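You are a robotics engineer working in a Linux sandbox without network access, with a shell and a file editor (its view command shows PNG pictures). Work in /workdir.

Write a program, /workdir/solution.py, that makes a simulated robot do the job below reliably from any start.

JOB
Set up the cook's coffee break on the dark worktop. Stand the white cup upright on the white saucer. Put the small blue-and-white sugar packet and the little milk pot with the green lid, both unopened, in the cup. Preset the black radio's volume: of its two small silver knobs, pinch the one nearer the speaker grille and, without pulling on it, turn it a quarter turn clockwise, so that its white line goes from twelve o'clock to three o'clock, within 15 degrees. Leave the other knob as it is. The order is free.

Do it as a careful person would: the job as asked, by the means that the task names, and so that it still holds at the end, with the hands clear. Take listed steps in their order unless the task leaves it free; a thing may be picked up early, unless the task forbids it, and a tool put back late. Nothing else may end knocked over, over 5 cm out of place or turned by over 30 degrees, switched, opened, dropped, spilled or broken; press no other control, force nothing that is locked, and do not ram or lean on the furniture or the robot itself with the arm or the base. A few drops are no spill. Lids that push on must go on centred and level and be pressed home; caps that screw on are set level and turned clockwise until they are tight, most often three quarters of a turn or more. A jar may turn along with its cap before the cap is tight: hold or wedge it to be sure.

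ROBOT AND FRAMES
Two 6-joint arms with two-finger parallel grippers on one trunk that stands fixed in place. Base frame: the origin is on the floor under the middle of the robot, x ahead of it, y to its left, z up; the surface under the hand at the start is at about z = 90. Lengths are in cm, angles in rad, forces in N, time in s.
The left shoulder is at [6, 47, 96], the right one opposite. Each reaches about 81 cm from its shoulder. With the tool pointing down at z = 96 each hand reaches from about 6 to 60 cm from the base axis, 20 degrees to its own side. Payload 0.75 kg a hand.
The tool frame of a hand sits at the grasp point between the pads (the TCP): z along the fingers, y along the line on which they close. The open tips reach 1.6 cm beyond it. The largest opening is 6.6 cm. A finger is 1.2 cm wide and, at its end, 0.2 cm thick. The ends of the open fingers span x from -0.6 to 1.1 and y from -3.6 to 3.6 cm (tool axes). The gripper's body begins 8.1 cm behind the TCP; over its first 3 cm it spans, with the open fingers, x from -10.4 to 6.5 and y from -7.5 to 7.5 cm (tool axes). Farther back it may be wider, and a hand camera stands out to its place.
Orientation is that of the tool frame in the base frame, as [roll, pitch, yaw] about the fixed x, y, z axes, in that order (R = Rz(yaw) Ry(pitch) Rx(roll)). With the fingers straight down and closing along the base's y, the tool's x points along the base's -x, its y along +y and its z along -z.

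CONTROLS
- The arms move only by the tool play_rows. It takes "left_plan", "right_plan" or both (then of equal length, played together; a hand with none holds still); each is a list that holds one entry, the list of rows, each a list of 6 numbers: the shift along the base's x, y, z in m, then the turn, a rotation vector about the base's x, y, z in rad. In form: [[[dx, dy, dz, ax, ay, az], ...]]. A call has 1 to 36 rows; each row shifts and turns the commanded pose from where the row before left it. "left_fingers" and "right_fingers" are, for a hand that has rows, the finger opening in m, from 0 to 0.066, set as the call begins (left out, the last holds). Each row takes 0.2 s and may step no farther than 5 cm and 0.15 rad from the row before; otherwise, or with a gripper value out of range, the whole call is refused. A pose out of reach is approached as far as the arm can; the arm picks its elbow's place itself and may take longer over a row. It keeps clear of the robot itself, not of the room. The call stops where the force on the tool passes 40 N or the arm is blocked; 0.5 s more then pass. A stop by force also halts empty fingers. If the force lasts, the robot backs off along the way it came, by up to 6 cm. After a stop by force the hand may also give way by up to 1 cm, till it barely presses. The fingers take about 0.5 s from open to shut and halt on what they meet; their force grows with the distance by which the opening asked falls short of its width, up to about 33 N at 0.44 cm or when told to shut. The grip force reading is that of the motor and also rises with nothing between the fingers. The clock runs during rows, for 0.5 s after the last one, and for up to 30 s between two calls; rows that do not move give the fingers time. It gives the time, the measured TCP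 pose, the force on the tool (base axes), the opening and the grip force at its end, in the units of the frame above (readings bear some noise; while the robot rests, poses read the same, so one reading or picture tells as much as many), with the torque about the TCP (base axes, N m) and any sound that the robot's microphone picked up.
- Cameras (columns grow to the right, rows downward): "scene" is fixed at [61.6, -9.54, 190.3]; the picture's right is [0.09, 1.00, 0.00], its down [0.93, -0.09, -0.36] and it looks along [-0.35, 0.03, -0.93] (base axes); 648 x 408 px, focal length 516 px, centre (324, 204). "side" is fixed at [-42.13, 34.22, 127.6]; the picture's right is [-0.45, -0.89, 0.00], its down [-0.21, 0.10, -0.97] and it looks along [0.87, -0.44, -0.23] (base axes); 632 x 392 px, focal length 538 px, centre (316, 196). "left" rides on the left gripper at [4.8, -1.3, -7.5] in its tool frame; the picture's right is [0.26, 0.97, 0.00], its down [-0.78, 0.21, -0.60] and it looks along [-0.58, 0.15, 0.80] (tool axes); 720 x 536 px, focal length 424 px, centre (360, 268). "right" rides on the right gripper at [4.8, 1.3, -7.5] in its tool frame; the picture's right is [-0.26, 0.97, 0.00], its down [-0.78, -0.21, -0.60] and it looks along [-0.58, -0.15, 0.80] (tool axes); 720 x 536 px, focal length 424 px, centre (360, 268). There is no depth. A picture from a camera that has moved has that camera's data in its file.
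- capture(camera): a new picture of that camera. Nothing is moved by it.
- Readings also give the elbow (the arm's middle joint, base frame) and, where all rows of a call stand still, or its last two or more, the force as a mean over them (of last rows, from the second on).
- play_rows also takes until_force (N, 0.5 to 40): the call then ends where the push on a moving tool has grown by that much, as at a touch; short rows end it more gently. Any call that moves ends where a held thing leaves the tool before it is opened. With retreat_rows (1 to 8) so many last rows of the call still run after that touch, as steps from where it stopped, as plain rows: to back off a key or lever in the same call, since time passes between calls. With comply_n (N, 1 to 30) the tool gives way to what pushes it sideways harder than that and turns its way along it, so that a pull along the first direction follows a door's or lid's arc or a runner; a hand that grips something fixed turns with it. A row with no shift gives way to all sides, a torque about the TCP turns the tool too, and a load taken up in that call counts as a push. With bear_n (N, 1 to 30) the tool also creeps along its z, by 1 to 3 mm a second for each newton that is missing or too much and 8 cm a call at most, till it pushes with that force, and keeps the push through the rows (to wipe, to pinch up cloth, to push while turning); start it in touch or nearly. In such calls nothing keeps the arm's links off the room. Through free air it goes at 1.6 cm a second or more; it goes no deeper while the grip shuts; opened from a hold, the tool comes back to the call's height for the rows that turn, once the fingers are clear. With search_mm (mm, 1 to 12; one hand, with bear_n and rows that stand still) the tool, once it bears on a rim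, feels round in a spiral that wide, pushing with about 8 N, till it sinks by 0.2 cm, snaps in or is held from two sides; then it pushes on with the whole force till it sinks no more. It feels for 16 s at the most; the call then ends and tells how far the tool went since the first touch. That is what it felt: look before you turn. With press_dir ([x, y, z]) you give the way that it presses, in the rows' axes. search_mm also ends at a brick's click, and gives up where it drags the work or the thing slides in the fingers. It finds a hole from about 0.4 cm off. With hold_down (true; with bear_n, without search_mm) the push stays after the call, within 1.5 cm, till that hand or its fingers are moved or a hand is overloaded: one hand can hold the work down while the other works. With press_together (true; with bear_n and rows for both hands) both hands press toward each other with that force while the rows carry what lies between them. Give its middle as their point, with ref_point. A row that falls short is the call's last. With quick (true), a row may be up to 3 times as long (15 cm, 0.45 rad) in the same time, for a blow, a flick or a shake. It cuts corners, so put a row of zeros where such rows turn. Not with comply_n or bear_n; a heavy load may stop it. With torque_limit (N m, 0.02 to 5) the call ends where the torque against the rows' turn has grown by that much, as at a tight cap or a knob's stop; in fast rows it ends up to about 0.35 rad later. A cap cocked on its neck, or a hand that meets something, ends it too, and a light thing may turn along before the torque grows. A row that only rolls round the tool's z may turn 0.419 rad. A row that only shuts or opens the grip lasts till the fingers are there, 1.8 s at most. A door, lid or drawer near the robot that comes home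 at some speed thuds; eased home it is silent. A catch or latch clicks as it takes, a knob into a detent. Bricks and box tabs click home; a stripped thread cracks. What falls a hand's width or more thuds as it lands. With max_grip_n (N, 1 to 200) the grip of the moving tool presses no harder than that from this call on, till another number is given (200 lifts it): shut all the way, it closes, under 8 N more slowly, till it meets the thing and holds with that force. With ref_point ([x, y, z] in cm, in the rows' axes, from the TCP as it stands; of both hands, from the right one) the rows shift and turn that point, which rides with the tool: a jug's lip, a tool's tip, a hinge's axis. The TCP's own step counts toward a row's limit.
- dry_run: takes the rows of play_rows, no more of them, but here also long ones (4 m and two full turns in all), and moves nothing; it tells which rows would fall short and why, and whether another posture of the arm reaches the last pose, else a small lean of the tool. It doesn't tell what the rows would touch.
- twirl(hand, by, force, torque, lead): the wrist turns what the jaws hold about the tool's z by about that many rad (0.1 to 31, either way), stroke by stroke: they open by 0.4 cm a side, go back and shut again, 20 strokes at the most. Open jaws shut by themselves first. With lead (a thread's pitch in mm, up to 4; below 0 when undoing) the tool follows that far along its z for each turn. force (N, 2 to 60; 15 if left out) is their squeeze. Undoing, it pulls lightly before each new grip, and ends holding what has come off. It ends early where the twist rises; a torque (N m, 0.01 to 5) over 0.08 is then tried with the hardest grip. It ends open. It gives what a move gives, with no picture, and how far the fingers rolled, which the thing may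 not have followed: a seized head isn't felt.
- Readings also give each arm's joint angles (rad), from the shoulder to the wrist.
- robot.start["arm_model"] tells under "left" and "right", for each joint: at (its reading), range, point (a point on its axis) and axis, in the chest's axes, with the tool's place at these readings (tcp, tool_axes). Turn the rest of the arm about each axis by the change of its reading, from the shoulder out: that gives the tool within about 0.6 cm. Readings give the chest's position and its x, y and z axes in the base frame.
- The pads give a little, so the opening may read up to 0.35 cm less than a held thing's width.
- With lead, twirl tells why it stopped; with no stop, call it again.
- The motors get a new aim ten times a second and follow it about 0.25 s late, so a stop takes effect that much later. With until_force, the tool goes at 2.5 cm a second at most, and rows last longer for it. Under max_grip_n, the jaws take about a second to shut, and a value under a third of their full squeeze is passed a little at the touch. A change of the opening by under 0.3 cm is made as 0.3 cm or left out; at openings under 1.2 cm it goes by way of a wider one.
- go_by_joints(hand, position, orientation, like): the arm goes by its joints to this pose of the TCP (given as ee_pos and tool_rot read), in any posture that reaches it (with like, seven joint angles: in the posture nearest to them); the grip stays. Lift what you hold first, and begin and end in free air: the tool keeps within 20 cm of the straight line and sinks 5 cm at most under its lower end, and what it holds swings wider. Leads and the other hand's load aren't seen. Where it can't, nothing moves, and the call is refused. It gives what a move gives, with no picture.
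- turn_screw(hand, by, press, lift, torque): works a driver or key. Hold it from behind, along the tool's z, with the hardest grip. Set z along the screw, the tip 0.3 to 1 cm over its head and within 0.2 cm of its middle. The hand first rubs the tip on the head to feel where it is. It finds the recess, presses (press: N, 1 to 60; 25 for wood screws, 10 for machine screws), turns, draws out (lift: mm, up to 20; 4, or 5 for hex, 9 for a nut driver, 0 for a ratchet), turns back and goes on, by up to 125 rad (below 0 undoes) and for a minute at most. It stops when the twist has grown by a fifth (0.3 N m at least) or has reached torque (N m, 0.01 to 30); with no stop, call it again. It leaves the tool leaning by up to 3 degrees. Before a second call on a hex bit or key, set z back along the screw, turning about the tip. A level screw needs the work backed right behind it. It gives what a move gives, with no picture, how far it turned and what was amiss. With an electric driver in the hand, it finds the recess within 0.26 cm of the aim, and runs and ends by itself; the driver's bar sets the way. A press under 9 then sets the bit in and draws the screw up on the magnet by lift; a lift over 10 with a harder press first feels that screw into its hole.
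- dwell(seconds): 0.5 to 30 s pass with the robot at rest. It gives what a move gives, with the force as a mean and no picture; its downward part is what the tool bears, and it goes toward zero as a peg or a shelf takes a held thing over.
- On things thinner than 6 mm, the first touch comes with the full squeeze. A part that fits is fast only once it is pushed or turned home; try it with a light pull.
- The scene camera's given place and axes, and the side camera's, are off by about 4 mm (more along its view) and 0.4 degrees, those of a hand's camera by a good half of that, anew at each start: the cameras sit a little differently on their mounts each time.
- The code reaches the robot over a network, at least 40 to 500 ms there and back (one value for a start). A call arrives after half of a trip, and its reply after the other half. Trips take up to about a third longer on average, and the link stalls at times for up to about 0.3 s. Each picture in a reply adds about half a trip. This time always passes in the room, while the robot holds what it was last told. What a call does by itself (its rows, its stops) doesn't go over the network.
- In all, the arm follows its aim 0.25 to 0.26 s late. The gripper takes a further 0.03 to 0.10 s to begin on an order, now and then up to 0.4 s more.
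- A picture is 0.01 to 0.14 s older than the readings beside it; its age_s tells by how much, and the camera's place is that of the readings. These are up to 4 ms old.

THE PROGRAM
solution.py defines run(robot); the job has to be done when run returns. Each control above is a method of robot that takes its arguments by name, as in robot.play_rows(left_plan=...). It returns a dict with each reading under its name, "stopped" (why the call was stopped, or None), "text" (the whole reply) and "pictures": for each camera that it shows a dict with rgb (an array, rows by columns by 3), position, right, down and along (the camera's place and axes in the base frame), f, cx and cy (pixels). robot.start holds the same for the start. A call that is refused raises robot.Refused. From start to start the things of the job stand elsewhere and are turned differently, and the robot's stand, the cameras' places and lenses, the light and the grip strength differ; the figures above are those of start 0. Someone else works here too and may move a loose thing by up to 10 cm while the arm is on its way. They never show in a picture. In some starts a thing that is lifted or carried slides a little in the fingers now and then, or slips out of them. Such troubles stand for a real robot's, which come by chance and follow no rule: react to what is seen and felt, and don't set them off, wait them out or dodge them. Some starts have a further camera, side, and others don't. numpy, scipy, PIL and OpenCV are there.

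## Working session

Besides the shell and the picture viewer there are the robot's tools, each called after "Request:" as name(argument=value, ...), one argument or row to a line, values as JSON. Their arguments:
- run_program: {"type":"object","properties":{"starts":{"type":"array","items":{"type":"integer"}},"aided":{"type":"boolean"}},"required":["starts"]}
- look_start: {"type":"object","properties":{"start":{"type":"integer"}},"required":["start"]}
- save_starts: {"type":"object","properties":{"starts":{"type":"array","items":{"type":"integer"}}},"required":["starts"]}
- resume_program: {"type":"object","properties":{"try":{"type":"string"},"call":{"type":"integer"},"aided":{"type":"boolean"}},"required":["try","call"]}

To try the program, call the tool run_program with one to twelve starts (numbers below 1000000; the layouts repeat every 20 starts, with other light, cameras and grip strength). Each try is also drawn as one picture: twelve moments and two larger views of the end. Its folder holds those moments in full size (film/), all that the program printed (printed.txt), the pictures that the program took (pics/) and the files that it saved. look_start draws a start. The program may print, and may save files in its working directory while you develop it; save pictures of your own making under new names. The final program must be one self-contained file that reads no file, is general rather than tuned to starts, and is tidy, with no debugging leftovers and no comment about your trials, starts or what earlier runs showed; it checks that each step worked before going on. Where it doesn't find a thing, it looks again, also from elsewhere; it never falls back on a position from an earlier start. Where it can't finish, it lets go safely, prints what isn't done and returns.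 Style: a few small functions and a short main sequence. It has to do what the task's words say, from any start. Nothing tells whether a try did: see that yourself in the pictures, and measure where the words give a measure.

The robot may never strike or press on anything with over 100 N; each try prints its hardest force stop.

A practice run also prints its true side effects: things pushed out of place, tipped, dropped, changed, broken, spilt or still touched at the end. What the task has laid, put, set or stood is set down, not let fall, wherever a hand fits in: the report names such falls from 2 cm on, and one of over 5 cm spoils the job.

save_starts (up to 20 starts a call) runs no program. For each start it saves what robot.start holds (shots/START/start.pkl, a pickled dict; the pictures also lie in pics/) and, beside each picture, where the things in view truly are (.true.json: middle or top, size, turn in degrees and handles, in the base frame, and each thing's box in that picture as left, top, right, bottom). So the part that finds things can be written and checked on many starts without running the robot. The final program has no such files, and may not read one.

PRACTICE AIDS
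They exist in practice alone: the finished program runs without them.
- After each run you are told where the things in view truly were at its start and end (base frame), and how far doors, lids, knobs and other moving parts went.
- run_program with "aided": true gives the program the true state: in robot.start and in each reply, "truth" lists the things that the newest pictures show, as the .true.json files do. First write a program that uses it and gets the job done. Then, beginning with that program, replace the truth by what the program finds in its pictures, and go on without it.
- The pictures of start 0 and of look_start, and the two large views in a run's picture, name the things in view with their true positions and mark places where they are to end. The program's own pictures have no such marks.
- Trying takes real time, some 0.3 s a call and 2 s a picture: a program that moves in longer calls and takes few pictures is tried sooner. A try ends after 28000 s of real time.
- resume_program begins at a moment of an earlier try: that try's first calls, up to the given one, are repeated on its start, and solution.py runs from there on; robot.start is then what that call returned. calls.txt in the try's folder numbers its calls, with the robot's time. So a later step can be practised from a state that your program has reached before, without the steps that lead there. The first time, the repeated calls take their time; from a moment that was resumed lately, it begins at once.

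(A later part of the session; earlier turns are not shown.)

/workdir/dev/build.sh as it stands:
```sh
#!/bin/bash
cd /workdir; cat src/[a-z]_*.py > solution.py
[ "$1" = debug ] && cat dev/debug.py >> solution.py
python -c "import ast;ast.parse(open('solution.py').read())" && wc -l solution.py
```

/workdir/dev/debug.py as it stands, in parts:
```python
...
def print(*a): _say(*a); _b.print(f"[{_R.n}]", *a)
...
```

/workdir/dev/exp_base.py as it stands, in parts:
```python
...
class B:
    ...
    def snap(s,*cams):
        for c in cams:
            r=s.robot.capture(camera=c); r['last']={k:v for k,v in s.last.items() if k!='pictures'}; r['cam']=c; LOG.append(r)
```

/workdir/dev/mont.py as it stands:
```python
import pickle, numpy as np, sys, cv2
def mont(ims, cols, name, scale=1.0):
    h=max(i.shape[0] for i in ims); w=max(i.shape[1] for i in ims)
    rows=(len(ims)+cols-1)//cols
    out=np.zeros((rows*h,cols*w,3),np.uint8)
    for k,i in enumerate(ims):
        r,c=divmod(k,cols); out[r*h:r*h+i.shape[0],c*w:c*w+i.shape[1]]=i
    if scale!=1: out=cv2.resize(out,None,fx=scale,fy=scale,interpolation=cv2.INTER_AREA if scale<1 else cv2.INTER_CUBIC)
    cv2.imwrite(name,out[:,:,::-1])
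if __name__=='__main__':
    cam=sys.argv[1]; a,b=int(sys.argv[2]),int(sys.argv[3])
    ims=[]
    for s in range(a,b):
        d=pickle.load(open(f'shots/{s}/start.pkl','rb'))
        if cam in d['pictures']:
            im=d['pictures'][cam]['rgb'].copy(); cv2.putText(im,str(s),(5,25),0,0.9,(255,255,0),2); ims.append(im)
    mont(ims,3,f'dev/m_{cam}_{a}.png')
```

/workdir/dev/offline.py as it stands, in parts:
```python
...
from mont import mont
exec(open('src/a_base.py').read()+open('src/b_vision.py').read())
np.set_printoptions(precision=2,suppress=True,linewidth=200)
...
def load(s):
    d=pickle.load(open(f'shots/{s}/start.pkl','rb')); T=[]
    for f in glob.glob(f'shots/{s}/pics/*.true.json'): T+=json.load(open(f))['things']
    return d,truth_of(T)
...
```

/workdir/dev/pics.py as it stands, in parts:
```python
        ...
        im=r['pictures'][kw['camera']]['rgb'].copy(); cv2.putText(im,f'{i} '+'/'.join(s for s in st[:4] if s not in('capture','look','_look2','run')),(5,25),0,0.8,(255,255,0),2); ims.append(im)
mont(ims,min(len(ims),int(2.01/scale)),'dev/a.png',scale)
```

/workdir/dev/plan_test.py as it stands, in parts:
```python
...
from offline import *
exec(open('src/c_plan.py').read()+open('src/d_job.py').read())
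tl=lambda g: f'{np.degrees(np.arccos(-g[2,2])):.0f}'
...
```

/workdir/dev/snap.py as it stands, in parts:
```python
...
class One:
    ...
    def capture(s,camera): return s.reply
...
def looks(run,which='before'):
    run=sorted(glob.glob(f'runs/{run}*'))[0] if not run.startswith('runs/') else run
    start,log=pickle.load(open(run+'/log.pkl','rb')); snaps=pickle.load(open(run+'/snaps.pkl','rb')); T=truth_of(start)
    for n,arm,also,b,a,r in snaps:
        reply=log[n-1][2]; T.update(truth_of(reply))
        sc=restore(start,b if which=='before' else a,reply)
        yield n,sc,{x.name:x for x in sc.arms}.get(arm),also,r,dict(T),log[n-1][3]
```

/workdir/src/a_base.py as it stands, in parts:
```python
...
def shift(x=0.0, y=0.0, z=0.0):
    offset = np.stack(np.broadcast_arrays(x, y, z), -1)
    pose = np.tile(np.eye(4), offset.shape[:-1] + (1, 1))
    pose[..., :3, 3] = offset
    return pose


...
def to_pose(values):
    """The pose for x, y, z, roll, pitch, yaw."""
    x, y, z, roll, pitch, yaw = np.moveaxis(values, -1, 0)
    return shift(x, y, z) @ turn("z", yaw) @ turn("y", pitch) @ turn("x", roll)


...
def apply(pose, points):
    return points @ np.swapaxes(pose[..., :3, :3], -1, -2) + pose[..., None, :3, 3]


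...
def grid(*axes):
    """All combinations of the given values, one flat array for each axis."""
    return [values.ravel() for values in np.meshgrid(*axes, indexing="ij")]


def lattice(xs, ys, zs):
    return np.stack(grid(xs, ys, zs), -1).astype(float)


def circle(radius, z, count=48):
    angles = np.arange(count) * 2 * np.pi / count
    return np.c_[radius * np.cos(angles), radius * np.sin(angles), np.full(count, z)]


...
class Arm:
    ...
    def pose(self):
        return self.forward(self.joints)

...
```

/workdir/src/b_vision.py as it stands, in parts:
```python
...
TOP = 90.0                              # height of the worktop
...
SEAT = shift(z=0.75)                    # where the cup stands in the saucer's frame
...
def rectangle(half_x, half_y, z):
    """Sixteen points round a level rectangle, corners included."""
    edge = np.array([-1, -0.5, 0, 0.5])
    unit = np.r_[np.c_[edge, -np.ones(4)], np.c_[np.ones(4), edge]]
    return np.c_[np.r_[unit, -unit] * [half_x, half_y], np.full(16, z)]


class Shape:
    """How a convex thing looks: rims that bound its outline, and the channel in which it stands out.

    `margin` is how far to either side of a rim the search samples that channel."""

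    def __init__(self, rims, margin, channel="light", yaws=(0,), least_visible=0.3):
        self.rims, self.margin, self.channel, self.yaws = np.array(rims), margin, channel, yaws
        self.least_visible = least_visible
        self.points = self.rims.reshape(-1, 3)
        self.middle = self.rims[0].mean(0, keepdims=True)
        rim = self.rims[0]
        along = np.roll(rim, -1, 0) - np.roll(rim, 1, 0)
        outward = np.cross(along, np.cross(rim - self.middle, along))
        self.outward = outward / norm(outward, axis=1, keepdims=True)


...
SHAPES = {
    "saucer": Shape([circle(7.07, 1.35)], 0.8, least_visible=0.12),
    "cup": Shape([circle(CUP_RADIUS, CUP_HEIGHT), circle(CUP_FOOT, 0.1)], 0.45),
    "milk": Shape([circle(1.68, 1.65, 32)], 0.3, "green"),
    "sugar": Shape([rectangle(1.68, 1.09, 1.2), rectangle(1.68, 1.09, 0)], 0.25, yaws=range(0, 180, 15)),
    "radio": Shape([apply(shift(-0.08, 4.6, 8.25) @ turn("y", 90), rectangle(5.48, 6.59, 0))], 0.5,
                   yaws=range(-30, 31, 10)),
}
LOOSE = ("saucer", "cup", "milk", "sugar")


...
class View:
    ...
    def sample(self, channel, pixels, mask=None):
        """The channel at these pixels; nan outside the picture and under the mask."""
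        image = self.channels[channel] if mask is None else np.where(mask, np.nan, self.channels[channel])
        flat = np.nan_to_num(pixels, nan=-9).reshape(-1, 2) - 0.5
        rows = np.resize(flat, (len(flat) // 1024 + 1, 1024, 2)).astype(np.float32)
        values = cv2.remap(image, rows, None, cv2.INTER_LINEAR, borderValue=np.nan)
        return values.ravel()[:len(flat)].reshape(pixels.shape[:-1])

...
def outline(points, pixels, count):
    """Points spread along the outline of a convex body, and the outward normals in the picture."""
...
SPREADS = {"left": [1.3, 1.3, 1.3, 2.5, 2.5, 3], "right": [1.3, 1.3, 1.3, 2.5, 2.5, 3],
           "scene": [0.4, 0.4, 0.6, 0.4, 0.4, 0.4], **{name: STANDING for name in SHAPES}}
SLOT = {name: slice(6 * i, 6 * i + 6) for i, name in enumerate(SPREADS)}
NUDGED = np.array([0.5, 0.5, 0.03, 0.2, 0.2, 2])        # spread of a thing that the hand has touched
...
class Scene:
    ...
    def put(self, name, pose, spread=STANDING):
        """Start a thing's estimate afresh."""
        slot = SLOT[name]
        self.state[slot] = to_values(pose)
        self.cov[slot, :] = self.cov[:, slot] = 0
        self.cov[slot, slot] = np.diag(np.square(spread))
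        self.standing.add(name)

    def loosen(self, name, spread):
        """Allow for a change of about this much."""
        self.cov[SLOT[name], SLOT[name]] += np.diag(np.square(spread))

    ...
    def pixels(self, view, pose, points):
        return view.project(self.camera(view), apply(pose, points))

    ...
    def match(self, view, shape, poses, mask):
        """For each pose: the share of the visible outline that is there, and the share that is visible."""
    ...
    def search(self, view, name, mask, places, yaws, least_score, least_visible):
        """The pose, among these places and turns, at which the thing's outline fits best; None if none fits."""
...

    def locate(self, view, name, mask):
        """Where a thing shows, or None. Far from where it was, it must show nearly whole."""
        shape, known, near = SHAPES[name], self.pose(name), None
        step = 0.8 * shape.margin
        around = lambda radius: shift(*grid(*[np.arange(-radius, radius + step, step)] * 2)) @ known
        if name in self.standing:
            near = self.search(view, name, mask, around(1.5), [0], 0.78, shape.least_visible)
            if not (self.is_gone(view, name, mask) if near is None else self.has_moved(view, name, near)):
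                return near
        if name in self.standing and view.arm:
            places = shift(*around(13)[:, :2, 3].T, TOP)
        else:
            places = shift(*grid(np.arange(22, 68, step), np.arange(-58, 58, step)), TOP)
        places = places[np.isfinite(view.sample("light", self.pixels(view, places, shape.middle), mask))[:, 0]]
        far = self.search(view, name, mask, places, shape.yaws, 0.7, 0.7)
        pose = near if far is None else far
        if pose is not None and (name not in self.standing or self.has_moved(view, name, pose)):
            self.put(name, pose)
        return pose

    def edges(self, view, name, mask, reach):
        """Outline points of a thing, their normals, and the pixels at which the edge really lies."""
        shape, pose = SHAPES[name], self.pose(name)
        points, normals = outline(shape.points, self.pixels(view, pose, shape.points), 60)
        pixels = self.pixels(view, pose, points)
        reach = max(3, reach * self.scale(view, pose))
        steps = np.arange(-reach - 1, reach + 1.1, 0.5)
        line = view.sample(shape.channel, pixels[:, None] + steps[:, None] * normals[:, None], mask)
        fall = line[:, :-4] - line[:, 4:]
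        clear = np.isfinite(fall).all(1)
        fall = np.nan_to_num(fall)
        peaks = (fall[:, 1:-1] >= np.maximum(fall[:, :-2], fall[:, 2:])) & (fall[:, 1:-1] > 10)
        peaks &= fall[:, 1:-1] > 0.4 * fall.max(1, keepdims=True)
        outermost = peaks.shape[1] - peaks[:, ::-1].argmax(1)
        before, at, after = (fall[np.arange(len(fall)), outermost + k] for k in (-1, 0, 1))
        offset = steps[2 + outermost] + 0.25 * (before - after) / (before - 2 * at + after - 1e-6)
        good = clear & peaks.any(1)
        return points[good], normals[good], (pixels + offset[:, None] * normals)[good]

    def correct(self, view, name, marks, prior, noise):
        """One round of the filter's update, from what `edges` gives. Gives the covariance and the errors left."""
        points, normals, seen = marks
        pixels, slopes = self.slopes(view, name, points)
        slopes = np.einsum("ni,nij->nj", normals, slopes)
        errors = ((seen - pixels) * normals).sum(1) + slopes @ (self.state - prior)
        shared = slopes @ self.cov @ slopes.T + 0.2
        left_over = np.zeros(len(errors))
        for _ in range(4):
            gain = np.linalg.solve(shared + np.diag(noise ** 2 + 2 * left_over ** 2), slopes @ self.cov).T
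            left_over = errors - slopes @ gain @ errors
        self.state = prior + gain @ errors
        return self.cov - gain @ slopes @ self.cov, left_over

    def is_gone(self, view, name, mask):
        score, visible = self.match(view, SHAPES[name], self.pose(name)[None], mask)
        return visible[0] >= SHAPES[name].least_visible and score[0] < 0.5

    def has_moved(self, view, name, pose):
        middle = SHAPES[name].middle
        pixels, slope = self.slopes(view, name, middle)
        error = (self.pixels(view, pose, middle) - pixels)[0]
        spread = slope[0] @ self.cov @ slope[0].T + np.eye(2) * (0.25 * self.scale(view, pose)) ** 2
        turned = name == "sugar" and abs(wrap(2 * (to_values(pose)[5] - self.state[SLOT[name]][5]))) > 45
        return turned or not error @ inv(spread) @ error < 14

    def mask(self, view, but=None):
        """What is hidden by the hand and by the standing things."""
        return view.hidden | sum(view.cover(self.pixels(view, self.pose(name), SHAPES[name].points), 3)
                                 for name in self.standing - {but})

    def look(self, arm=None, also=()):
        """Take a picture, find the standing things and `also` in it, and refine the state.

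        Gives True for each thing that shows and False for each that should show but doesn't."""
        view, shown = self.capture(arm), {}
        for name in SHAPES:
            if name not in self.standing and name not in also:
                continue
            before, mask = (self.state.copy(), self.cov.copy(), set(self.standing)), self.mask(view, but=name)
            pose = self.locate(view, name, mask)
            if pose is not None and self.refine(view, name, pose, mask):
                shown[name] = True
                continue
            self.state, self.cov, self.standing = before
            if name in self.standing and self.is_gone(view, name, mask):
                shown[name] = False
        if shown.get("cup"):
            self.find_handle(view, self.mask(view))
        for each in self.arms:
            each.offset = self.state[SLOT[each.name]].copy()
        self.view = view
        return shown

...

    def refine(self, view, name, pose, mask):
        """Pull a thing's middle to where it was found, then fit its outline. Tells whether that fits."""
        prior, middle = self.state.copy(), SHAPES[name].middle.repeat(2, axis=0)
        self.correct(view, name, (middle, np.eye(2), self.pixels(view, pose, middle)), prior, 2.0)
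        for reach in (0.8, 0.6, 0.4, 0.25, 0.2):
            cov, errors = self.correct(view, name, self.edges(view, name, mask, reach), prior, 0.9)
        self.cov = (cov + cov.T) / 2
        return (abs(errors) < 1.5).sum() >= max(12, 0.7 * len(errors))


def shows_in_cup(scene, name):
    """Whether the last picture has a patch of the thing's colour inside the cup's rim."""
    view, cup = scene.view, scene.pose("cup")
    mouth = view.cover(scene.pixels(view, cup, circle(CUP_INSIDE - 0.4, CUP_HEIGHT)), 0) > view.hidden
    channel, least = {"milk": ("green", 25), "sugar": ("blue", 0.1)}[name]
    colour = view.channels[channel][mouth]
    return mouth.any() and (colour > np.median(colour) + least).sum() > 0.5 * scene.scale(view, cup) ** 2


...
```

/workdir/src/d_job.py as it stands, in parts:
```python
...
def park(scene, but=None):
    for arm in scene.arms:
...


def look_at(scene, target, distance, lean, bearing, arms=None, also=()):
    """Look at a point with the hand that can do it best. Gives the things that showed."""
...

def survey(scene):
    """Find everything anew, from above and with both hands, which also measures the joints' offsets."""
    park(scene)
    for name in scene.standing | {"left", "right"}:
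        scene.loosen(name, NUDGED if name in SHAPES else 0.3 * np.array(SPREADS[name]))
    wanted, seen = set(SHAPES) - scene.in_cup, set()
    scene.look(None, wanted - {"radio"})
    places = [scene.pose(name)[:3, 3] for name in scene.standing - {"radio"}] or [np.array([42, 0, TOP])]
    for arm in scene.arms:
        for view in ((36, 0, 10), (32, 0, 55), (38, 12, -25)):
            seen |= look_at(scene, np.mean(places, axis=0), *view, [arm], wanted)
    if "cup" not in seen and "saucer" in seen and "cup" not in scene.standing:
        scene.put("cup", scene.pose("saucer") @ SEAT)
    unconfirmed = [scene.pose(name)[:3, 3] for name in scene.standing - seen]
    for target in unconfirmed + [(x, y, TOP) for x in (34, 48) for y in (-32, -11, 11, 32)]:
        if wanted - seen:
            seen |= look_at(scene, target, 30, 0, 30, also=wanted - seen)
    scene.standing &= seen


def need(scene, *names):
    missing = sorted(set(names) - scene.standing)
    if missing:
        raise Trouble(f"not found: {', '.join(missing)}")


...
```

```bash
cd /workdir; cat > dev/far_stats.py <<'E'
import pickle,numpy as np
np.set_printoptions(precision=2,suppress=True,linewidth=200)
R=pickle.load(open('dev/far.pkl','rb'))
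for name in ('radio','saucer','cup','milk','sugar'):
    T=[r for r in R if r[3]==name and r[4]=='T' and r[7]]; F=[r for r in R if r[3]==name and r[4]=='F' and r[7] and r[12]>2]
    print(name,'true',len(T),'of',sum(r[3]==name and r[4]=='T' for r in R),'false',len(F))
    for lab,i in (('s0',5),('s1',8),('vis',9),('ne',10)):
        print('  ',lab,'T',np.percentile([r[i] for r in T],[0,5,10,25,50]),'F',np.percentile([r[i] for r in F],[50,90,100]) if F else '')
    for r in sorted(F,key=lambda r:-r[8]*r[9])[:6]: print('    F',r[0][5:],r[1],'hand' if r[2] else 'scene',np.array([r[5],r[6],r[8],r[9]]),r[10],r[11][[0,1,5]].round(0))
E
python dev/far_stats.py
```

```text
radio true 71 of 71 false 72
   s0 T [0.61 0.63 0.68 0.94 0.95] F [0.71 0.8  0.88]
   s1 T [0.42 0.48 0.87 0.93 0.94] F [0.66 0.77 0.81]
   vis T [0.31 0.38 0.44 0.56 0.62] F [0.56 1.   1.  ]
   ne T [18. 20. 21. 31. 38.] F [20. 31. 38.]
    F 012_start19 166 hand [0.7  1.   0.68 1.  ] 32 [ 65. -57. -12.]
    F 012_start19 145 hand [0.69 1.   0.68 1.  ] 33 [ 65. -56. -11.]
    F 012_start19 10 hand [0.69 1.   0.68 1.  ] 31 [ 62. -53. -29.]
    F 012_start9 42 hand [0.66 1.   0.67 1.  ] 37 [ 65. -56. -26.]
    F 012_start9 8 hand [0.67 1.   0.66 1.  ] 38 [ 65. -55. -23.]
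    F 012_start19 122 hand [0.67 1.   0.65 1.  ] 31 [ 65. -56.  -9.]
saucer true 36 of 36 false 10
   s0 T [0.72 0.9  0.93 0.97 0.98] F [0.63 0.71 0.74]
   s1 T [0.73 0.87 0.89 0.97 0.98] F [0.58 0.66 0.66]
   vis T [0.44 0.47 0.49 0.52 0.67] F [0.59 0.72 1.  ]
   ne T [24.   26.75 27.   29.   40.  ] F [18.5 21.5 26. ]
    F 012_start9 8 hand [0.59 1.   0.55 1.  ] 26 [ 67. -33.  -9.]
    F 012_start2 70 hand [0.74 0.62 0.66 0.6 ] 18 [ 63. -15. -11.]
    F 012_start2 10 hand [0.66 0.58 0.6  0.65] 21 [ 66. -14.   2.]
    F 012_start12 6 hand [0.62 0.73 0.54 0.69] 21 [64. -1. -0.]
    F 012_start19 13 hand [0.63 0.56 0.64 0.56] 19 [ 62. -27.  -4.]
    F 012_start12 36 hand [0.71 0.52 0.66 0.52] 19 [64. 46. 10.]
cup true 69 of 69 false 11
   s0 T [0.64 0.88 0.93 0.94 0.96] F [0.66 0.85 0.86]
   s1 T [0.81 0.89 0.91 0.93 0.95] F [0.64 0.9  0.94]
   vis T [0.44 0.51 0.54 0.67 0.79] F [0.69 1.   1.  ]
   ne T [26.  30.2 32.  38.  46. ] F [20. 23. 29.]
    F 012_start19 89 hand [0.86 0.67 0.94 0.69] 21 [ 35. -27.   9.]
    F 012_start4 66 scene [0.63 1.   0.64 1.  ] 20 [64. 12. -2.]
    F 012_start12 10 hand [0.63 1.   0.63 1.  ] 20 [ 61. -24.  -7.]
    F 012_start19 143 hand [0.84 0.69 0.9  0.69] 23 [ 34. -29.  -8.]
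    F 012_start19 124 hand [0.85 0.69 0.88 0.69] 29 [ 34. -29. -17.]
    F 012_start19 164 hand [0.83 0.69 0.87 0.69] 21 [ 34. -29.  -6.]
milk true 72 of 72 false 1
   s0 T [0.85 0.98 0.98 0.98 0.98] F [0.78 0.78 0.78]
   s1 T [0.96 0.98 0.98 0.98 0.98] F [0.66 0.66 0.66]
   vis T [0.41 0.77 0.97 1.   1.  ] F [0.69 0.69 0.69]
   ne T [24.  47.2 52.5 60.  60. ] F [19. 19. 19.]
    F 012_start19 15 hand [0.78 0.72 0.66 0.69] 19 [60. -8. -5.]
sugar true 66 of 66 false 136
   s0 T [0.87 0.91 0.92 0.95 0.96] F [0.75 0.88 0.93]
   s1 T [0.69 0.92 0.96 0.96 0.96] F [0.69 0.84 0.93]
   vis T [0.62 1.   1.   1.   1.  ] F [0.94 1.   1.  ]
   ne T [37.   51.75 60.   60.   60.  ] F [31. 54. 60.]
    F 012_start19 106 hand [0.87 1.   0.9  1.  ] 59 [63. -6. 39.]
    F 012_start4 8 hand [0.87 1.   0.89 1.  ] 50 [ 66.   5. 134.]
    F 012_start9 49 hand [0.93 0.94 0.88 1.  ] 45 [ 65. -12.  57.]
    F 012_start7 48 hand [0.86 1.   0.87 1.  ] 56 [ 60. -22. 135.]
    F 012_start7 119 hand [0.86 1.   0.85 1.  ] 46 [ 60. -12. 136.]
    F 012_start12 13 hand [0.85 1.   0.85 1.  ] 54 [ 61. -17. 141.]
```

```bash
cd /workdir; cat > dev/far_feat.py <<'E'
import sys; sys.path.insert(0,'dev')
from snap import *
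R=[r for r in pickle.load(open('dev/far.pkl','rb')) if r[7] and (r[4]=='T' and r[12]<1.5 or r[4]=='F' and r[12]>3.5)]
out=[]
for run in sorted({r[0] for r in R}):
    for n,sc,arm,also,res,T,st in looks(run,'after'):
        C=[r for r in R if r[0]==run and r[1]==n]
        if not C: continue
        view=sc.capture(arm)
        for r in C:
            name=r[3]; shape=SHAPES[name]; mask=sc.mask(view,but=name); keep=sc.state.copy()
            sc.camera=lambda v,s=None,c=r[13]:c; sc.state[SLOT[name]]=r[11]; p=sc.pose(name)
            pts,nor,seen=sc.edges(view,name,mask,0.2); e=((seen-sc.pixels(view,p,pts))*nor).sum(1)
            allp,_=outline(shape.points,sc.pixels(view,p,shape.points),60)
            vis=np.isfinite(view.sample('light',sc.pixels(view,p,allp),mask)).sum()
            f=dict(s1=r[8],vis=r[9],inl=(abs(e)<1).sum()/vis,rms=np.median(abs(e)) if len(e) else 9)
            inner=shape.middle+(shape.rims[0]-shape.middle)*np.array([0.25,0.5,0.7])[:,None,None]
            li=view.sample(shape.channel,sc.pixels(view,p,inner.reshape(-1,3)),mask); lo=view.sample(shape.channel,sc.pixels(view,p,shape.rims[0]+2*shape.margin*shape.outward),mask)
            f['fill']=(np.nanpercentile(li,15)+10)/(np.nanpercentile(lo,50)+10); f['even']=np.nanpercentile(li,15)/(np.nanpercentile(li,85)+1)
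            if name=='sugar':
                b=view.sample('blue',sc.pixels(view,p,lattice(np.linspace(-1.2,1.2,7),np.linspace(-.7,.7,7),[1.2])),mask)
                w=view.sample('blue',sc.pixels(view,p,rectangle(1.55,0.98,1.2)),mask); f['blue']=np.nanpercentile(b,80)-np.nanpercentile(w,20)
            out.append((name,r[4],r[2],run,n,f)); del sc.camera; sc.state=keep
pickle.dump(out,open('dev/feat.pkl','wb'))
for name in SHAPES:
  for hand in (True,False):
    T=[o[5] for o in out if o[:3]==(name,'T',hand) and o[5]['s1']>0.8]; F=[o[5] for o in out if o[:3]==(name,'F',hand)]
    if not T: continue
    print(name,'hand' if hand else 'scene',len(T),len(F))
    for k in T[0]:
        if k!='vis': print('   ',k,np.nanpercentile([t[k] for t in T],[0,5,25,50]),np.nanpercentile([t[k] for t in F],[0,50,90,100]) if F else '')
E
python dev/far_feat.py 2>&1 | grep -v Warn
```

```text
saucer hand 27 10
    s1 [0.87 0.88 0.97 0.98] [0.44 0.58 0.66 0.66]
    inl [0.69 0.86 0.97 1.  ] [0.19 0.3  0.41 0.41]
    rms [0.07 0.11 0.14 0.26] [0.39 0.88 0.93 0.94]
    fill [2.81 2.94 3.2  3.54] [0.5  1.05 4.49 4.75]
    even [0.87 0.87 0.92 0.94] [0.1  0.38 0.83 0.98]
saucer scene 7 0
    s1 [0.9  0.93 0.99 0.99] 
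    inl [0.67 0.69 0.77 0.87] 
    rms [0.18 0.18 0.29 0.44] 
    fill [3.68 3.72 3.83 3.85] 
    even [0.9  0.9  0.9  0.93] 
cup hand 62 5
    s1 [0.81 0.89 0.93 0.95] [0.5  0.61 0.67 0.69]
    inl [0.71 0.79 0.88 0.91] [0.18 0.23 0.29 0.31]
    rms [0.12 0.14 0.18 0.24] [0.47 0.86 1.07 1.15]
    fill [0.36 0.62 0.88 1.54] [0.54 1.04 1.18 1.26]
    even [0.09 0.19 0.31 0.55] [0.15 0.79 0.84 0.85]
cup scene 7 2
    s1 [0.92 0.92 0.93 0.95] [0.6  0.62 0.63 0.64]
    inl [0.93 0.94 0.97 0.98] [0.17 0.18 0.2  0.2 ]
    rms [0.07 0.08 0.14 0.22] [0.62 0.76 0.87 0.9 ]
    fill [0.89 1.03 1.37 1.4 ] [0.74 0.75 0.75 0.75]
    even [0.42 0.42 0.42 0.44] [0.14 0.14 0.15 0.15]
milk hand 63 1
    s1 [0.96 0.98 0.98 0.98] [0.66 0.66 0.66 0.66]
    inl [0.57 0.79 0.95 0.98] [0.39 0.39 0.39 0.39]
    rms [0.07 0.12 0.17 0.35] [0.28 0.28 0.28 0.28]
    fill [1.22 1.77 2.64 3.5 ] [1.15 1.15 1.15 1.15]
    even [0.01 0.05 0.11 0.17] [0.04 0.04 0.04 0.04]
milk scene 9 0
    s1 [0.98 0.98 0.98 0.98] 
    inl [0.87 0.89 0.95 0.95] 
    rms [0.34 0.38 0.5  0.55] 
    fill [1.36 1.67 3.85 4.14] 
    even [0.04 0.06 0.21 0.24] 
sugar hand 58 119
    s1 [0.85 0.94 0.96 0.96] [0.39 0.69 0.83 0.93]
    inl [0.77 0.93 1.   1.  ] [0.22 0.5  0.64 0.76]
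    rms [0.06 0.07 0.1  0.13] [0.08 0.54 0.9  1.13]
    fill [1.8  2.07 2.3  2.54] [0.56 2.29 3.66 5.29]
    even [0.62 0.64 0.7  0.74] [0.09 0.64 0.89 0.98]
    blue [0.11 0.12 0.15 0.18] [-0.01  0.04  0.07  0.12]
sugar scene 7 17
    s1 [0.94 0.94 0.96 0.96] [0.53 0.74 0.84 0.92]
    inl [1. 1. 1. 1.] [0.33 0.53 0.78 0.86]
    rms [0.09 0.09 0.11 0.15] [0.09 0.56 0.64 0.68]
    fill [2.07 2.22 2.58 2.85] [0.55 0.93 1.89 3.41]
    even [0.76 0.76 0.77 0.79] [0.02 0.23 0.47 0.9 ]
    blue [0.09 0.09 0.1  0.1 ] [0.01 0.04 0.27 0.27]
radio hand 65 68
    s1 [0.85 0.89 0.93 0.94] [0.38 0.66 0.77 0.81]
    inl [0.6  0.8  0.97 1.  ] [0.26 0.48 0.61 0.67]
    rms [0.03 0.07 0.1  0.12] [0.05 0.27 0.62 0.72]
    fill [1.84 2.07 2.83 3.7 ] [0.31 1.59 2.79 4.42]
    even [0.68 0.74 0.77 0.79] [0.06 0.52 0.81 0.89]
```

```bash
cd /workdir; for s in 9 12 19 4; do echo == $s; grep -n "take move_cup" -A 11 runs/012_start$s/detail.txt | tail -12 | cut -c1-150 | grep -v "grip rel"; done; grep -h "watch\|GONE" runs/012_start*/detail.txt | grep -v radio:GONE | grep "GONE\|scene" | cut -c1-150
```

```text
== 9
84:[114 266s] take move_cup: ('right', 'cup', 10)
85-[115 269s] glide carry: right off [-0.12  0.1  -0.39] at [ 45.4 -17.7  98.9]
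86-[117 274s] look watch: right 
87-[118 274s] look watch: scene sau[ 38.  -35.7  -5.9] rad[ 59.6 -10.2  -0.1]
88-[119 276s] glide set_down: right off [-0.03  0.03  0.02] at [ 36.5 -32.4  97.5]
89-[120 279s] glide set_down: right off [0.19 0.04 0.56] at [ 36.5 -32.4  96.1]
91-[122 284s] glide release: right off [-0.13 -0.01  0.21] at [ 36.  -31.3 103. ]
93-[124 285s] look move_cup: right sau[ 38.  -35.7  -5.9] cup[ 38.4 -35.3 179.2] rad[ 59.6 -10.2  -0.1]
94-[126 289s] look look_at: right sau[ 38.  -35.7  -5.6] cup[ 38.4 -35.3 178.9] rad[ 59.6 -10.2  -0.1]
95-[128 296s] look look_at: right rad[ 59.6 -10.2  -0.1]
== 12
48:[58 130s] take move_cup: ('right', 'cup', 27)
49-[59 133s] glide carry: right off [-0.12 -0.06 -0.39] at [44.2  0.9 99.3]
50-[61 140s] look watch: right 
51-[62 140s] look watch: scene sau[ 39.2 -22.3   2.2] rad[55.  -4.8  0.3]
52-[63 142s] glide set_down: right off [ 0.15 -0.03 -0.07] at [ 41.1 -25.6  97.8]
53-[64 145s] glide set_down: right off [0.28 0.14 0.65] at [ 41.1 -25.6  96.4]
55-[66 150s] glide release: right off [-0.08 -0.06  0.27] at [ 39.  -27.8 102.9]
57-[68 152s] look move_cup: right cup[ 39.9 -22.2 364.6]
58-[70 157s] look look_at: right sau[ 39.2 -22.3   2.3] cup[ 39.8 -22.2 364.5] rad[54.9 -4.8  0.3]
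59-[72 162s] look look_at: right sau[ 39.  -22.4   4.5] rad[54.9 -4.8  0.3]
== 19
66:[78 242s] take move_cup: ('right', 'cup', 10)
67-[79 246s] glide carry: right off [-0.14 -0.08 -0.26] at [28.8 -2.  99.1]
68-[81 252s] look watch: right sau[ 32.8 -27.7   7.9]
69-[82 256s] glide set_down: right off [ 0.08 -0.08 -0.09] at [ 29.4 -26.4  97.7]
70-[83 259s] glide set_down: right off [0.27 0.02 0.62] at [ 29.4 -26.4  96.3]
72-[85 265s] glide release: right off [-0.06 -0.11  0.19] at [ 28.3 -26.1 103.8]
74-[87 267s] look move_cup: right sau[ 32.8 -27.7   7.8] cup[ 33.1 -27.3   6.6]
75-[89 272s] look look_at: right sau[ 32.8 -27.7   7.8] cup[ 33.1 -27.3   6.7]
76-[91 281s] look look_at: right radio:GONE
77-[93 285s] look look_at: right radio:GONE
== 4
49:[62 144s] take move_cup: ('left', 'cup', 27)
50-[63 147s] glide carry: left off [-0.15  0.09 -0.35] at [40.2 24.6 99.2]
51-[65 154s] look watch: left 
52-[66 154s] look watch: scene rad[60.  19.4 -0.6]
53-[67 156s] glide set_down: left off [ 0.03  0.03 -0.81] at [36.6 -7.1 97.7]
54-[68 158s] glide set_down: left off [0.09 0.01 0.55] at [36.6 -7.1 96.3]
56-[70 163s] glide release: left off [-0.04 -0.06  0.27] at [ 35.   -4.4 103.1]
58-[72 164s] look move_cup: left sau[40.2 -6.3  1.9] cup[40.6 -6.3 11.5]
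59-[75 176s] look look_at: right sau[40.3 -6.3  2.2] cup[40.7 -6.4 11. ] rad[60.  19.4 -0.6]
60-[78 188s] look look_at: left rad[60.1 19.5 -0.5]
[6 20s] look look_at: left saucer:GONE cup[41.9  4.4 13.6] mil[41.7 -5.8 -6. ] sug[32.6 -6.5 31.6]
[62 140s] look watch: scene sau[ 39.2 -22.3   2.2] rad[55.  -4.8  0.3]
[46 160s] look watch: scene sau[ 32.9 -27.7   7.9] mil[48.3 -6.4  2.4]
[6 19s] look look_at: left saucer:GONE cup[30.8 -6.8 62.8] sug[ 34.2 -16.5  53.7]
[62 158s] look watch: scene sau[ 36.1 -39.2  -3.3] rad[ 55.2 -14.8   0.5]
[66 154s] look watch: scene rad[60.  19.4 -0.6]
[67 163s] look watch: scene sau[ 40.  -24.1   8.4] rad[54.4 -4.7  0.5]
[84 209s] look watch: scene sau[ 38.  -35.7  -5.9] mil[ 37.6 -14.4   0.8] rad[ 59.6 -10.2  -0.1]
[118 274s] look watch: scene sau[ 38.  -35.7  -5.9] rad[ 59.6 -10.2  -0.1]
```

```bash
cd /workdir; cat > dev/show.py <<'E'
"""dev/show.py RUN:n ... -> dev/a.png with masks and outlines at these looks"""
import sys; sys.path.insert(0,'dev')
from snap import *
from mont import mont
ims=[]
for spec in sys.argv[2:]:
    run,ns=spec.split(':'); ns=[int(x) for x in ns.split(',')]
    for n,sc,arm,also,r,T,st in looks(run,'after'):
        if n not in ns: continue
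        view=sc.capture(arm); im=sc.robot.reply['pictures'][arm.name if arm else 'scene']['rgb'].copy()
        cs,_=cv2.findContours(view.hidden,cv2.RETR_LIST,cv2.CHAIN_APPROX_NONE); cv2.drawContours(im,cs,-1,(255,0,0),1)
        for name in sc.standing:
            px=sc.pixels(view,sc.pose(name),SHAPES[name].points)
            for p in px[np.isfinite(px).all(1)]: cv2.circle(im,tuple(np.clip(p,-999,1999).astype(int)),1,(0,255,255),-1)
            if name=='saucer': print(run,n,name,sc.match(view,SHAPES[name],sc.pose(name)[None],sc.mask(view,but=name)))
        cv2.putText(im,f'{run[4:]} {n}',(5,25),0,0.8,(255,255,0),2); ims.append(cv2.copyMakeBorder(im,0,max(0,560-im.shape[0]),0,max(0,740-im.shape[1]),0)[:560,:740])
sc_=float(sys.argv[1]); mont(ims,min(len(ims),int(2.01/sc_)),'dev/a.png',sc_)
E
python dev/show.py 0.66 012_start4:65,66 012_start12:61,62 012_start9:117,118
```

```text
012_start4 65 saucer (array([0.94]), array([0.21]))
012_start4 66 saucer (array([0.92]), array([0.12]))
012_start12 61 saucer (array([0.95]), array([0.21]))
012_start12 62 saucer (array([0.98]), array([0.52]))
012_start9 117 saucer (array([0.91]), array([0.1]))
012_start9 118 saucer (array([0.96]), array([0.27]))
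```

View /workdir/dev/a.png

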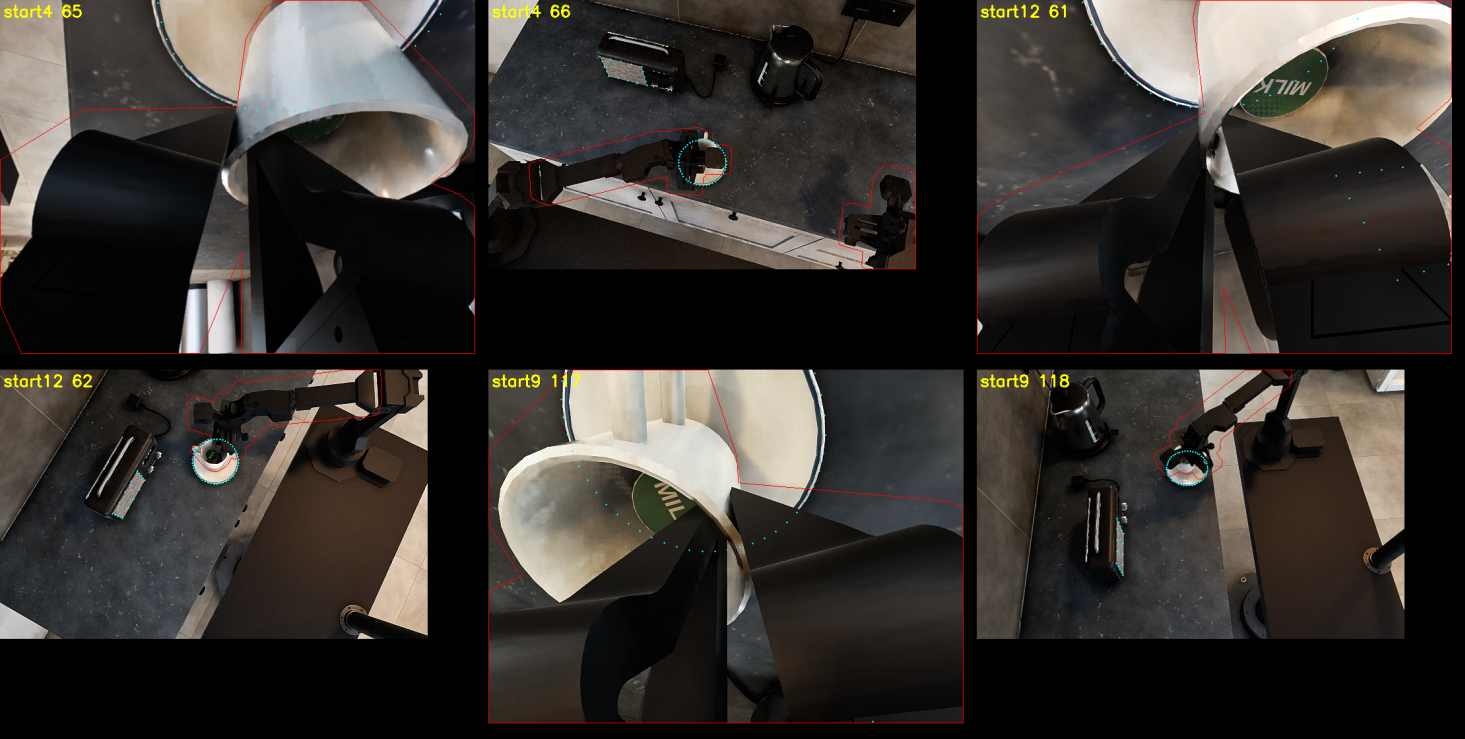

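```bash
cd /workdir; cat > dev/sub.py <<'E'
def sub(p,a,b):
    p='src/'+p if '/' not in p else p
    s=open(p).read(); assert s.count(a)==1,(p,a[:60],s.count(a)); open(p,'w').write(s.replace(a,b))
def between(p,a,b,new):
    """replace from the start of a up to (not including) b"""
    p='src/'+p if '/' not in p else p
    s=open(p).read(); assert s.count(a)==1,(p,a,s.count(a)); i=s.index(a); j=s.index(b,i+1) if b else len(s); open(p,'w').write(s[:i]+new+s[j:])
E
python - <<'E'
import sys; sys.path.insert(0,'dev')
from sub import *
V='b_vision.py'
between(V,'    `margin` is how far','        self.points =','''    `margin` is how far to either side of a rim the search samples that channel, `least_visible` the share
    of the outline by which it can be checked, and `least_fit` how well that must fit at a new place."""

    def __init__(self, rims, margin, channel="light", yaws=(0,), least_visible=0.3, least_fit=0.6):
        self.rims, self.margin, self.channel, self.yaws = np.array(rims), margin, channel, yaws
        self.least_visible, self.least_fit = least_visible, least_fit
''')
sub(V,'least_visible=0.12','least_visible=0.08')
sub(V,'''0.25, yaws=range(0, 180, 15)),''','''0.25,
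                   yaws=range(0, 180, 15), least_fit=0.82),''')
sub(V,'''yaws=range(-30, 31, 10)),''','''yaws=range(-30, 31, 10), least_fit=0.75),''')
sub(V,'''LOOSE = ("saucer", "cup", "milk", "sugar")
''','')
between(V,'    def locate(self','    def edges(','''    def locate(self, view, name, mask):
        """Fit a thing to the picture, where it was or else at a new place. Tells whether that worked."""
        shape, known, near = SHAPES[name], self.pose(name), None
        step = 0.8 * shape.margin
        around = lambda radius: shift(*grid(*[np.arange(-radius, radius + step, step)] * 2)) @ known
        if name in self.standing:
            near = self.search(view, name, mask, around(1.5), [0], 0.78, shape.least_visible)
            if not (self.is_gone(view, name, mask) if near is None else self.has_moved(view, name, near)):
                return near is not None and self.refine(view, name, near, mask) > 0.45
        if name in self.standing and view.arm:
            places = shift(*around(13)[:, :2, 3].T, TOP)
        else:
            places = shift(*grid(np.arange(22, 68, step), np.arange(-58, 58, step)), TOP)
        places = places[np.isfinite(view.sample("light", self.pixels(view, places, shape.middle), mask))[:, 0]]
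        far = self.search(view, name, mask, places, shape.yaws, 0.75, 0.55)
        pose = near if far is None else far
        if pose is not None and (name not in self.standing or self.has_moved(view, name, pose)):
            self.put(name, pose)
        return pose is not None and self.refine(view, name, pose, mask) > shape.least_fit

''')
sub(V,'''"""Outline points of a thing, their normals, and the pixels at which the edge really lies."""''','''"""Outline points of a thing, their normals, and the pixels at which the edge really lies (nan for none)."""''')
sub(V,'''        good = clear & peaks.any(1)
        return points[good], normals[good], (pixels + offset[:, None] * normals)[good]
''','''        offset[~peaks.any(1)] = np.nan
        return points[clear], normals[clear], (pixels + offset[:, None] * normals)[clear]
''')
sub(V,'''        points, normals, seen = marks
''','''        points, normals, seen = (values[np.isfinite(marks[2][:, 0])] for values in marks)
''')
sub(V,'''            pose = self.locate(view, name, mask)
            if pose is not None and self.refine(view, name, pose, mask):
''','''            if self.locate(view, name, mask):
''')
between(V,'    def refine(self','def shows_in_cup','''    def refine(self, view, name, pose, mask):
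        """Pull a thing's middle to where it was found, then fit its outline. Tells how well, from 0 to 1."""
        prior, middle = self.state.copy(), SHAPES[name].middle.repeat(2, axis=0)
        self.correct(view, name, (middle, np.eye(2), self.pixels(view, pose, middle)), prior, 2.0)
        for reach in (0.8, 0.6, 0.4, 0.25, 0.2):
            marks = self.edges(view, name, mask, reach)
            cov, errors = self.correct(view, name, marks, prior, 0.9)
        self.cov = (cov + cov.T) / 2
        close = (abs(errors) < 1.2).sum()
        return close / len(marks[0]) * self.match(view, SHAPES[name], self.pose(name)[None], mask)[0][0] if close > 11 else 0


''')
J='d_job.py'
between(J,'def survey(','def need(','''def find(scene, name, middle):
    """Search the worktop round a point for a thing, till it shows again in a look straight at it."""
    aheads, view = ([(16, 0, 8)], (40, 20, 10)) if name == "radio" else ([(-6, 0, 0), (8, 0, 0)], (30, 0, 30))
    for target in [middle + ahead + (0, aside, 0) for aside in (0, 20, -20, 40, -40) for ahead in aheads]:
        if name not in scene.standing:
            look_at(scene, target, *view, also={name})
        if name in scene.standing and name in look_at(scene, apply(scene.pose(name), SHAPES[name].middle)[0], *view):
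            return
        scene.standing.discard(name)


def survey(scene):
    """Find everything anew, from above and with both hands, which also measures the joints' offsets."""
    park(scene)
    for name in scene.standing | {"left", "right"}:
        scene.loosen(name, NUDGED if name in SHAPES else 0.3 * np.array(SPREADS[name]))
    wanted, sightings = [name for name in SHAPES if name not in scene.in_cup], []
    scene.look(None, set(wanted) - {"radio"})
    places = [scene.pose(name)[:3, 3] for name in scene.standing - {"radio"}]
    middle = np.mean(places, axis=0) if places else np.array([42, 0, TOP])
    for arm in scene.arms:
        for ahead, *view in (((14, 6, 8), 42, 20, 0), (0, 36, 0, 10), (0, 32, 0, 55)):
            sightings += look_at(scene, middle + ahead, *view, [arm], wanted)
    if "saucer" in sightings and "cup" not in scene.standing:
        scene.put("cup", scene.pose("saucer") @ SEAT)
    for name in reversed(wanted):
        if sightings.count(name) < 2:
            find(scene, name, middle)


''')
E
cat > dev/far_fit.py <<'E'
import sys; sys.path.insert(0,'dev')
from snap import *
R=[r for r in pickle.load(open('dev/far.pkl','rb')) if r[7] and r[5]>0.75 and r[6]>0.55 and (r[4]=='T' and r[12]<1.5 or r[4]=='F' and r[12]>3.5)]
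out=[]
for run in sorted({r[0] for r in R}):
    for n,sc,arm,also,res,T,st in looks(run,'after'):
        C=[r for r in R if r[0]==run and r[1]==n]
        if not C: continue
        view=sc.capture(arm)
        for r in C:
            name=r[3]; mask=sc.mask(view,but=name); base=(sc.state.copy(),sc.cov.copy(),set(sc.standing))
            sc.put(name,to_pose(r[11])); out.append((name,r[4],r[2],sc.refine(view,name,to_pose(r[11]),mask))); sc.state,sc.cov,sc.standing=base
for name in SHAPES:
  for hand in (True,False):
    T=[o[3] for o in out if o[:3]==(name,'T',hand)]; F=[o[3] for o in out if o[:3]==(name,'F',hand)]
    if T: print(name,'hand' if hand else 'scene',len(T),len(F),np.percentile(T,[0,5,25,50]),np.sort(F)[-5:])
E
python dev/far_fit.py
```

```text
saucer hand 14 0 [0.7  0.72 0.89 0.98] []
saucer scene 7 0 [0.66 0.7  0.81 0.89] []
cup hand 53 0 [0.69 0.8  0.86 0.9 ] []
cup scene 7 0 [0.85 0.86 0.91 0.94] []
milk hand 62 1 [0.76 0.87 0.97 0.98] [0.25]
milk scene 9 0 [0.93 0.95 0.98 0.98] []
sugar hand 59 53 [0.52 0.91 0.96 0.96] [0.55 0.59 0.61 0.69 0.73]
sugar scene 7 5 [0.94 0.94 0.96 0.96] [0.29 0.54 0.54 0.56 0.63]
radio hand 55 17 [0.8  0.84 0.93 0.94] [0.43 0.44 0.45 0.45 0.48]
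```

```bash
cd /workdir; dev/build.sh debug; python dev/offline.py 0 20 | cut -c1-120 | awk '{print $1, NF}' | tr '\n' ';'
```

```text
1136 solution.pyTraceback (most recent call last):
  File "/workdir/dev/offline.py", line 27, in <module>
    d,T=load(s); t=time.time(); sc=Scene(Fake(d)); t1=time.time(); seen=sc.look(None,LOOSE)
                                                                                     ^^^^^
NameError: name 'LOOSE' is not defined
```

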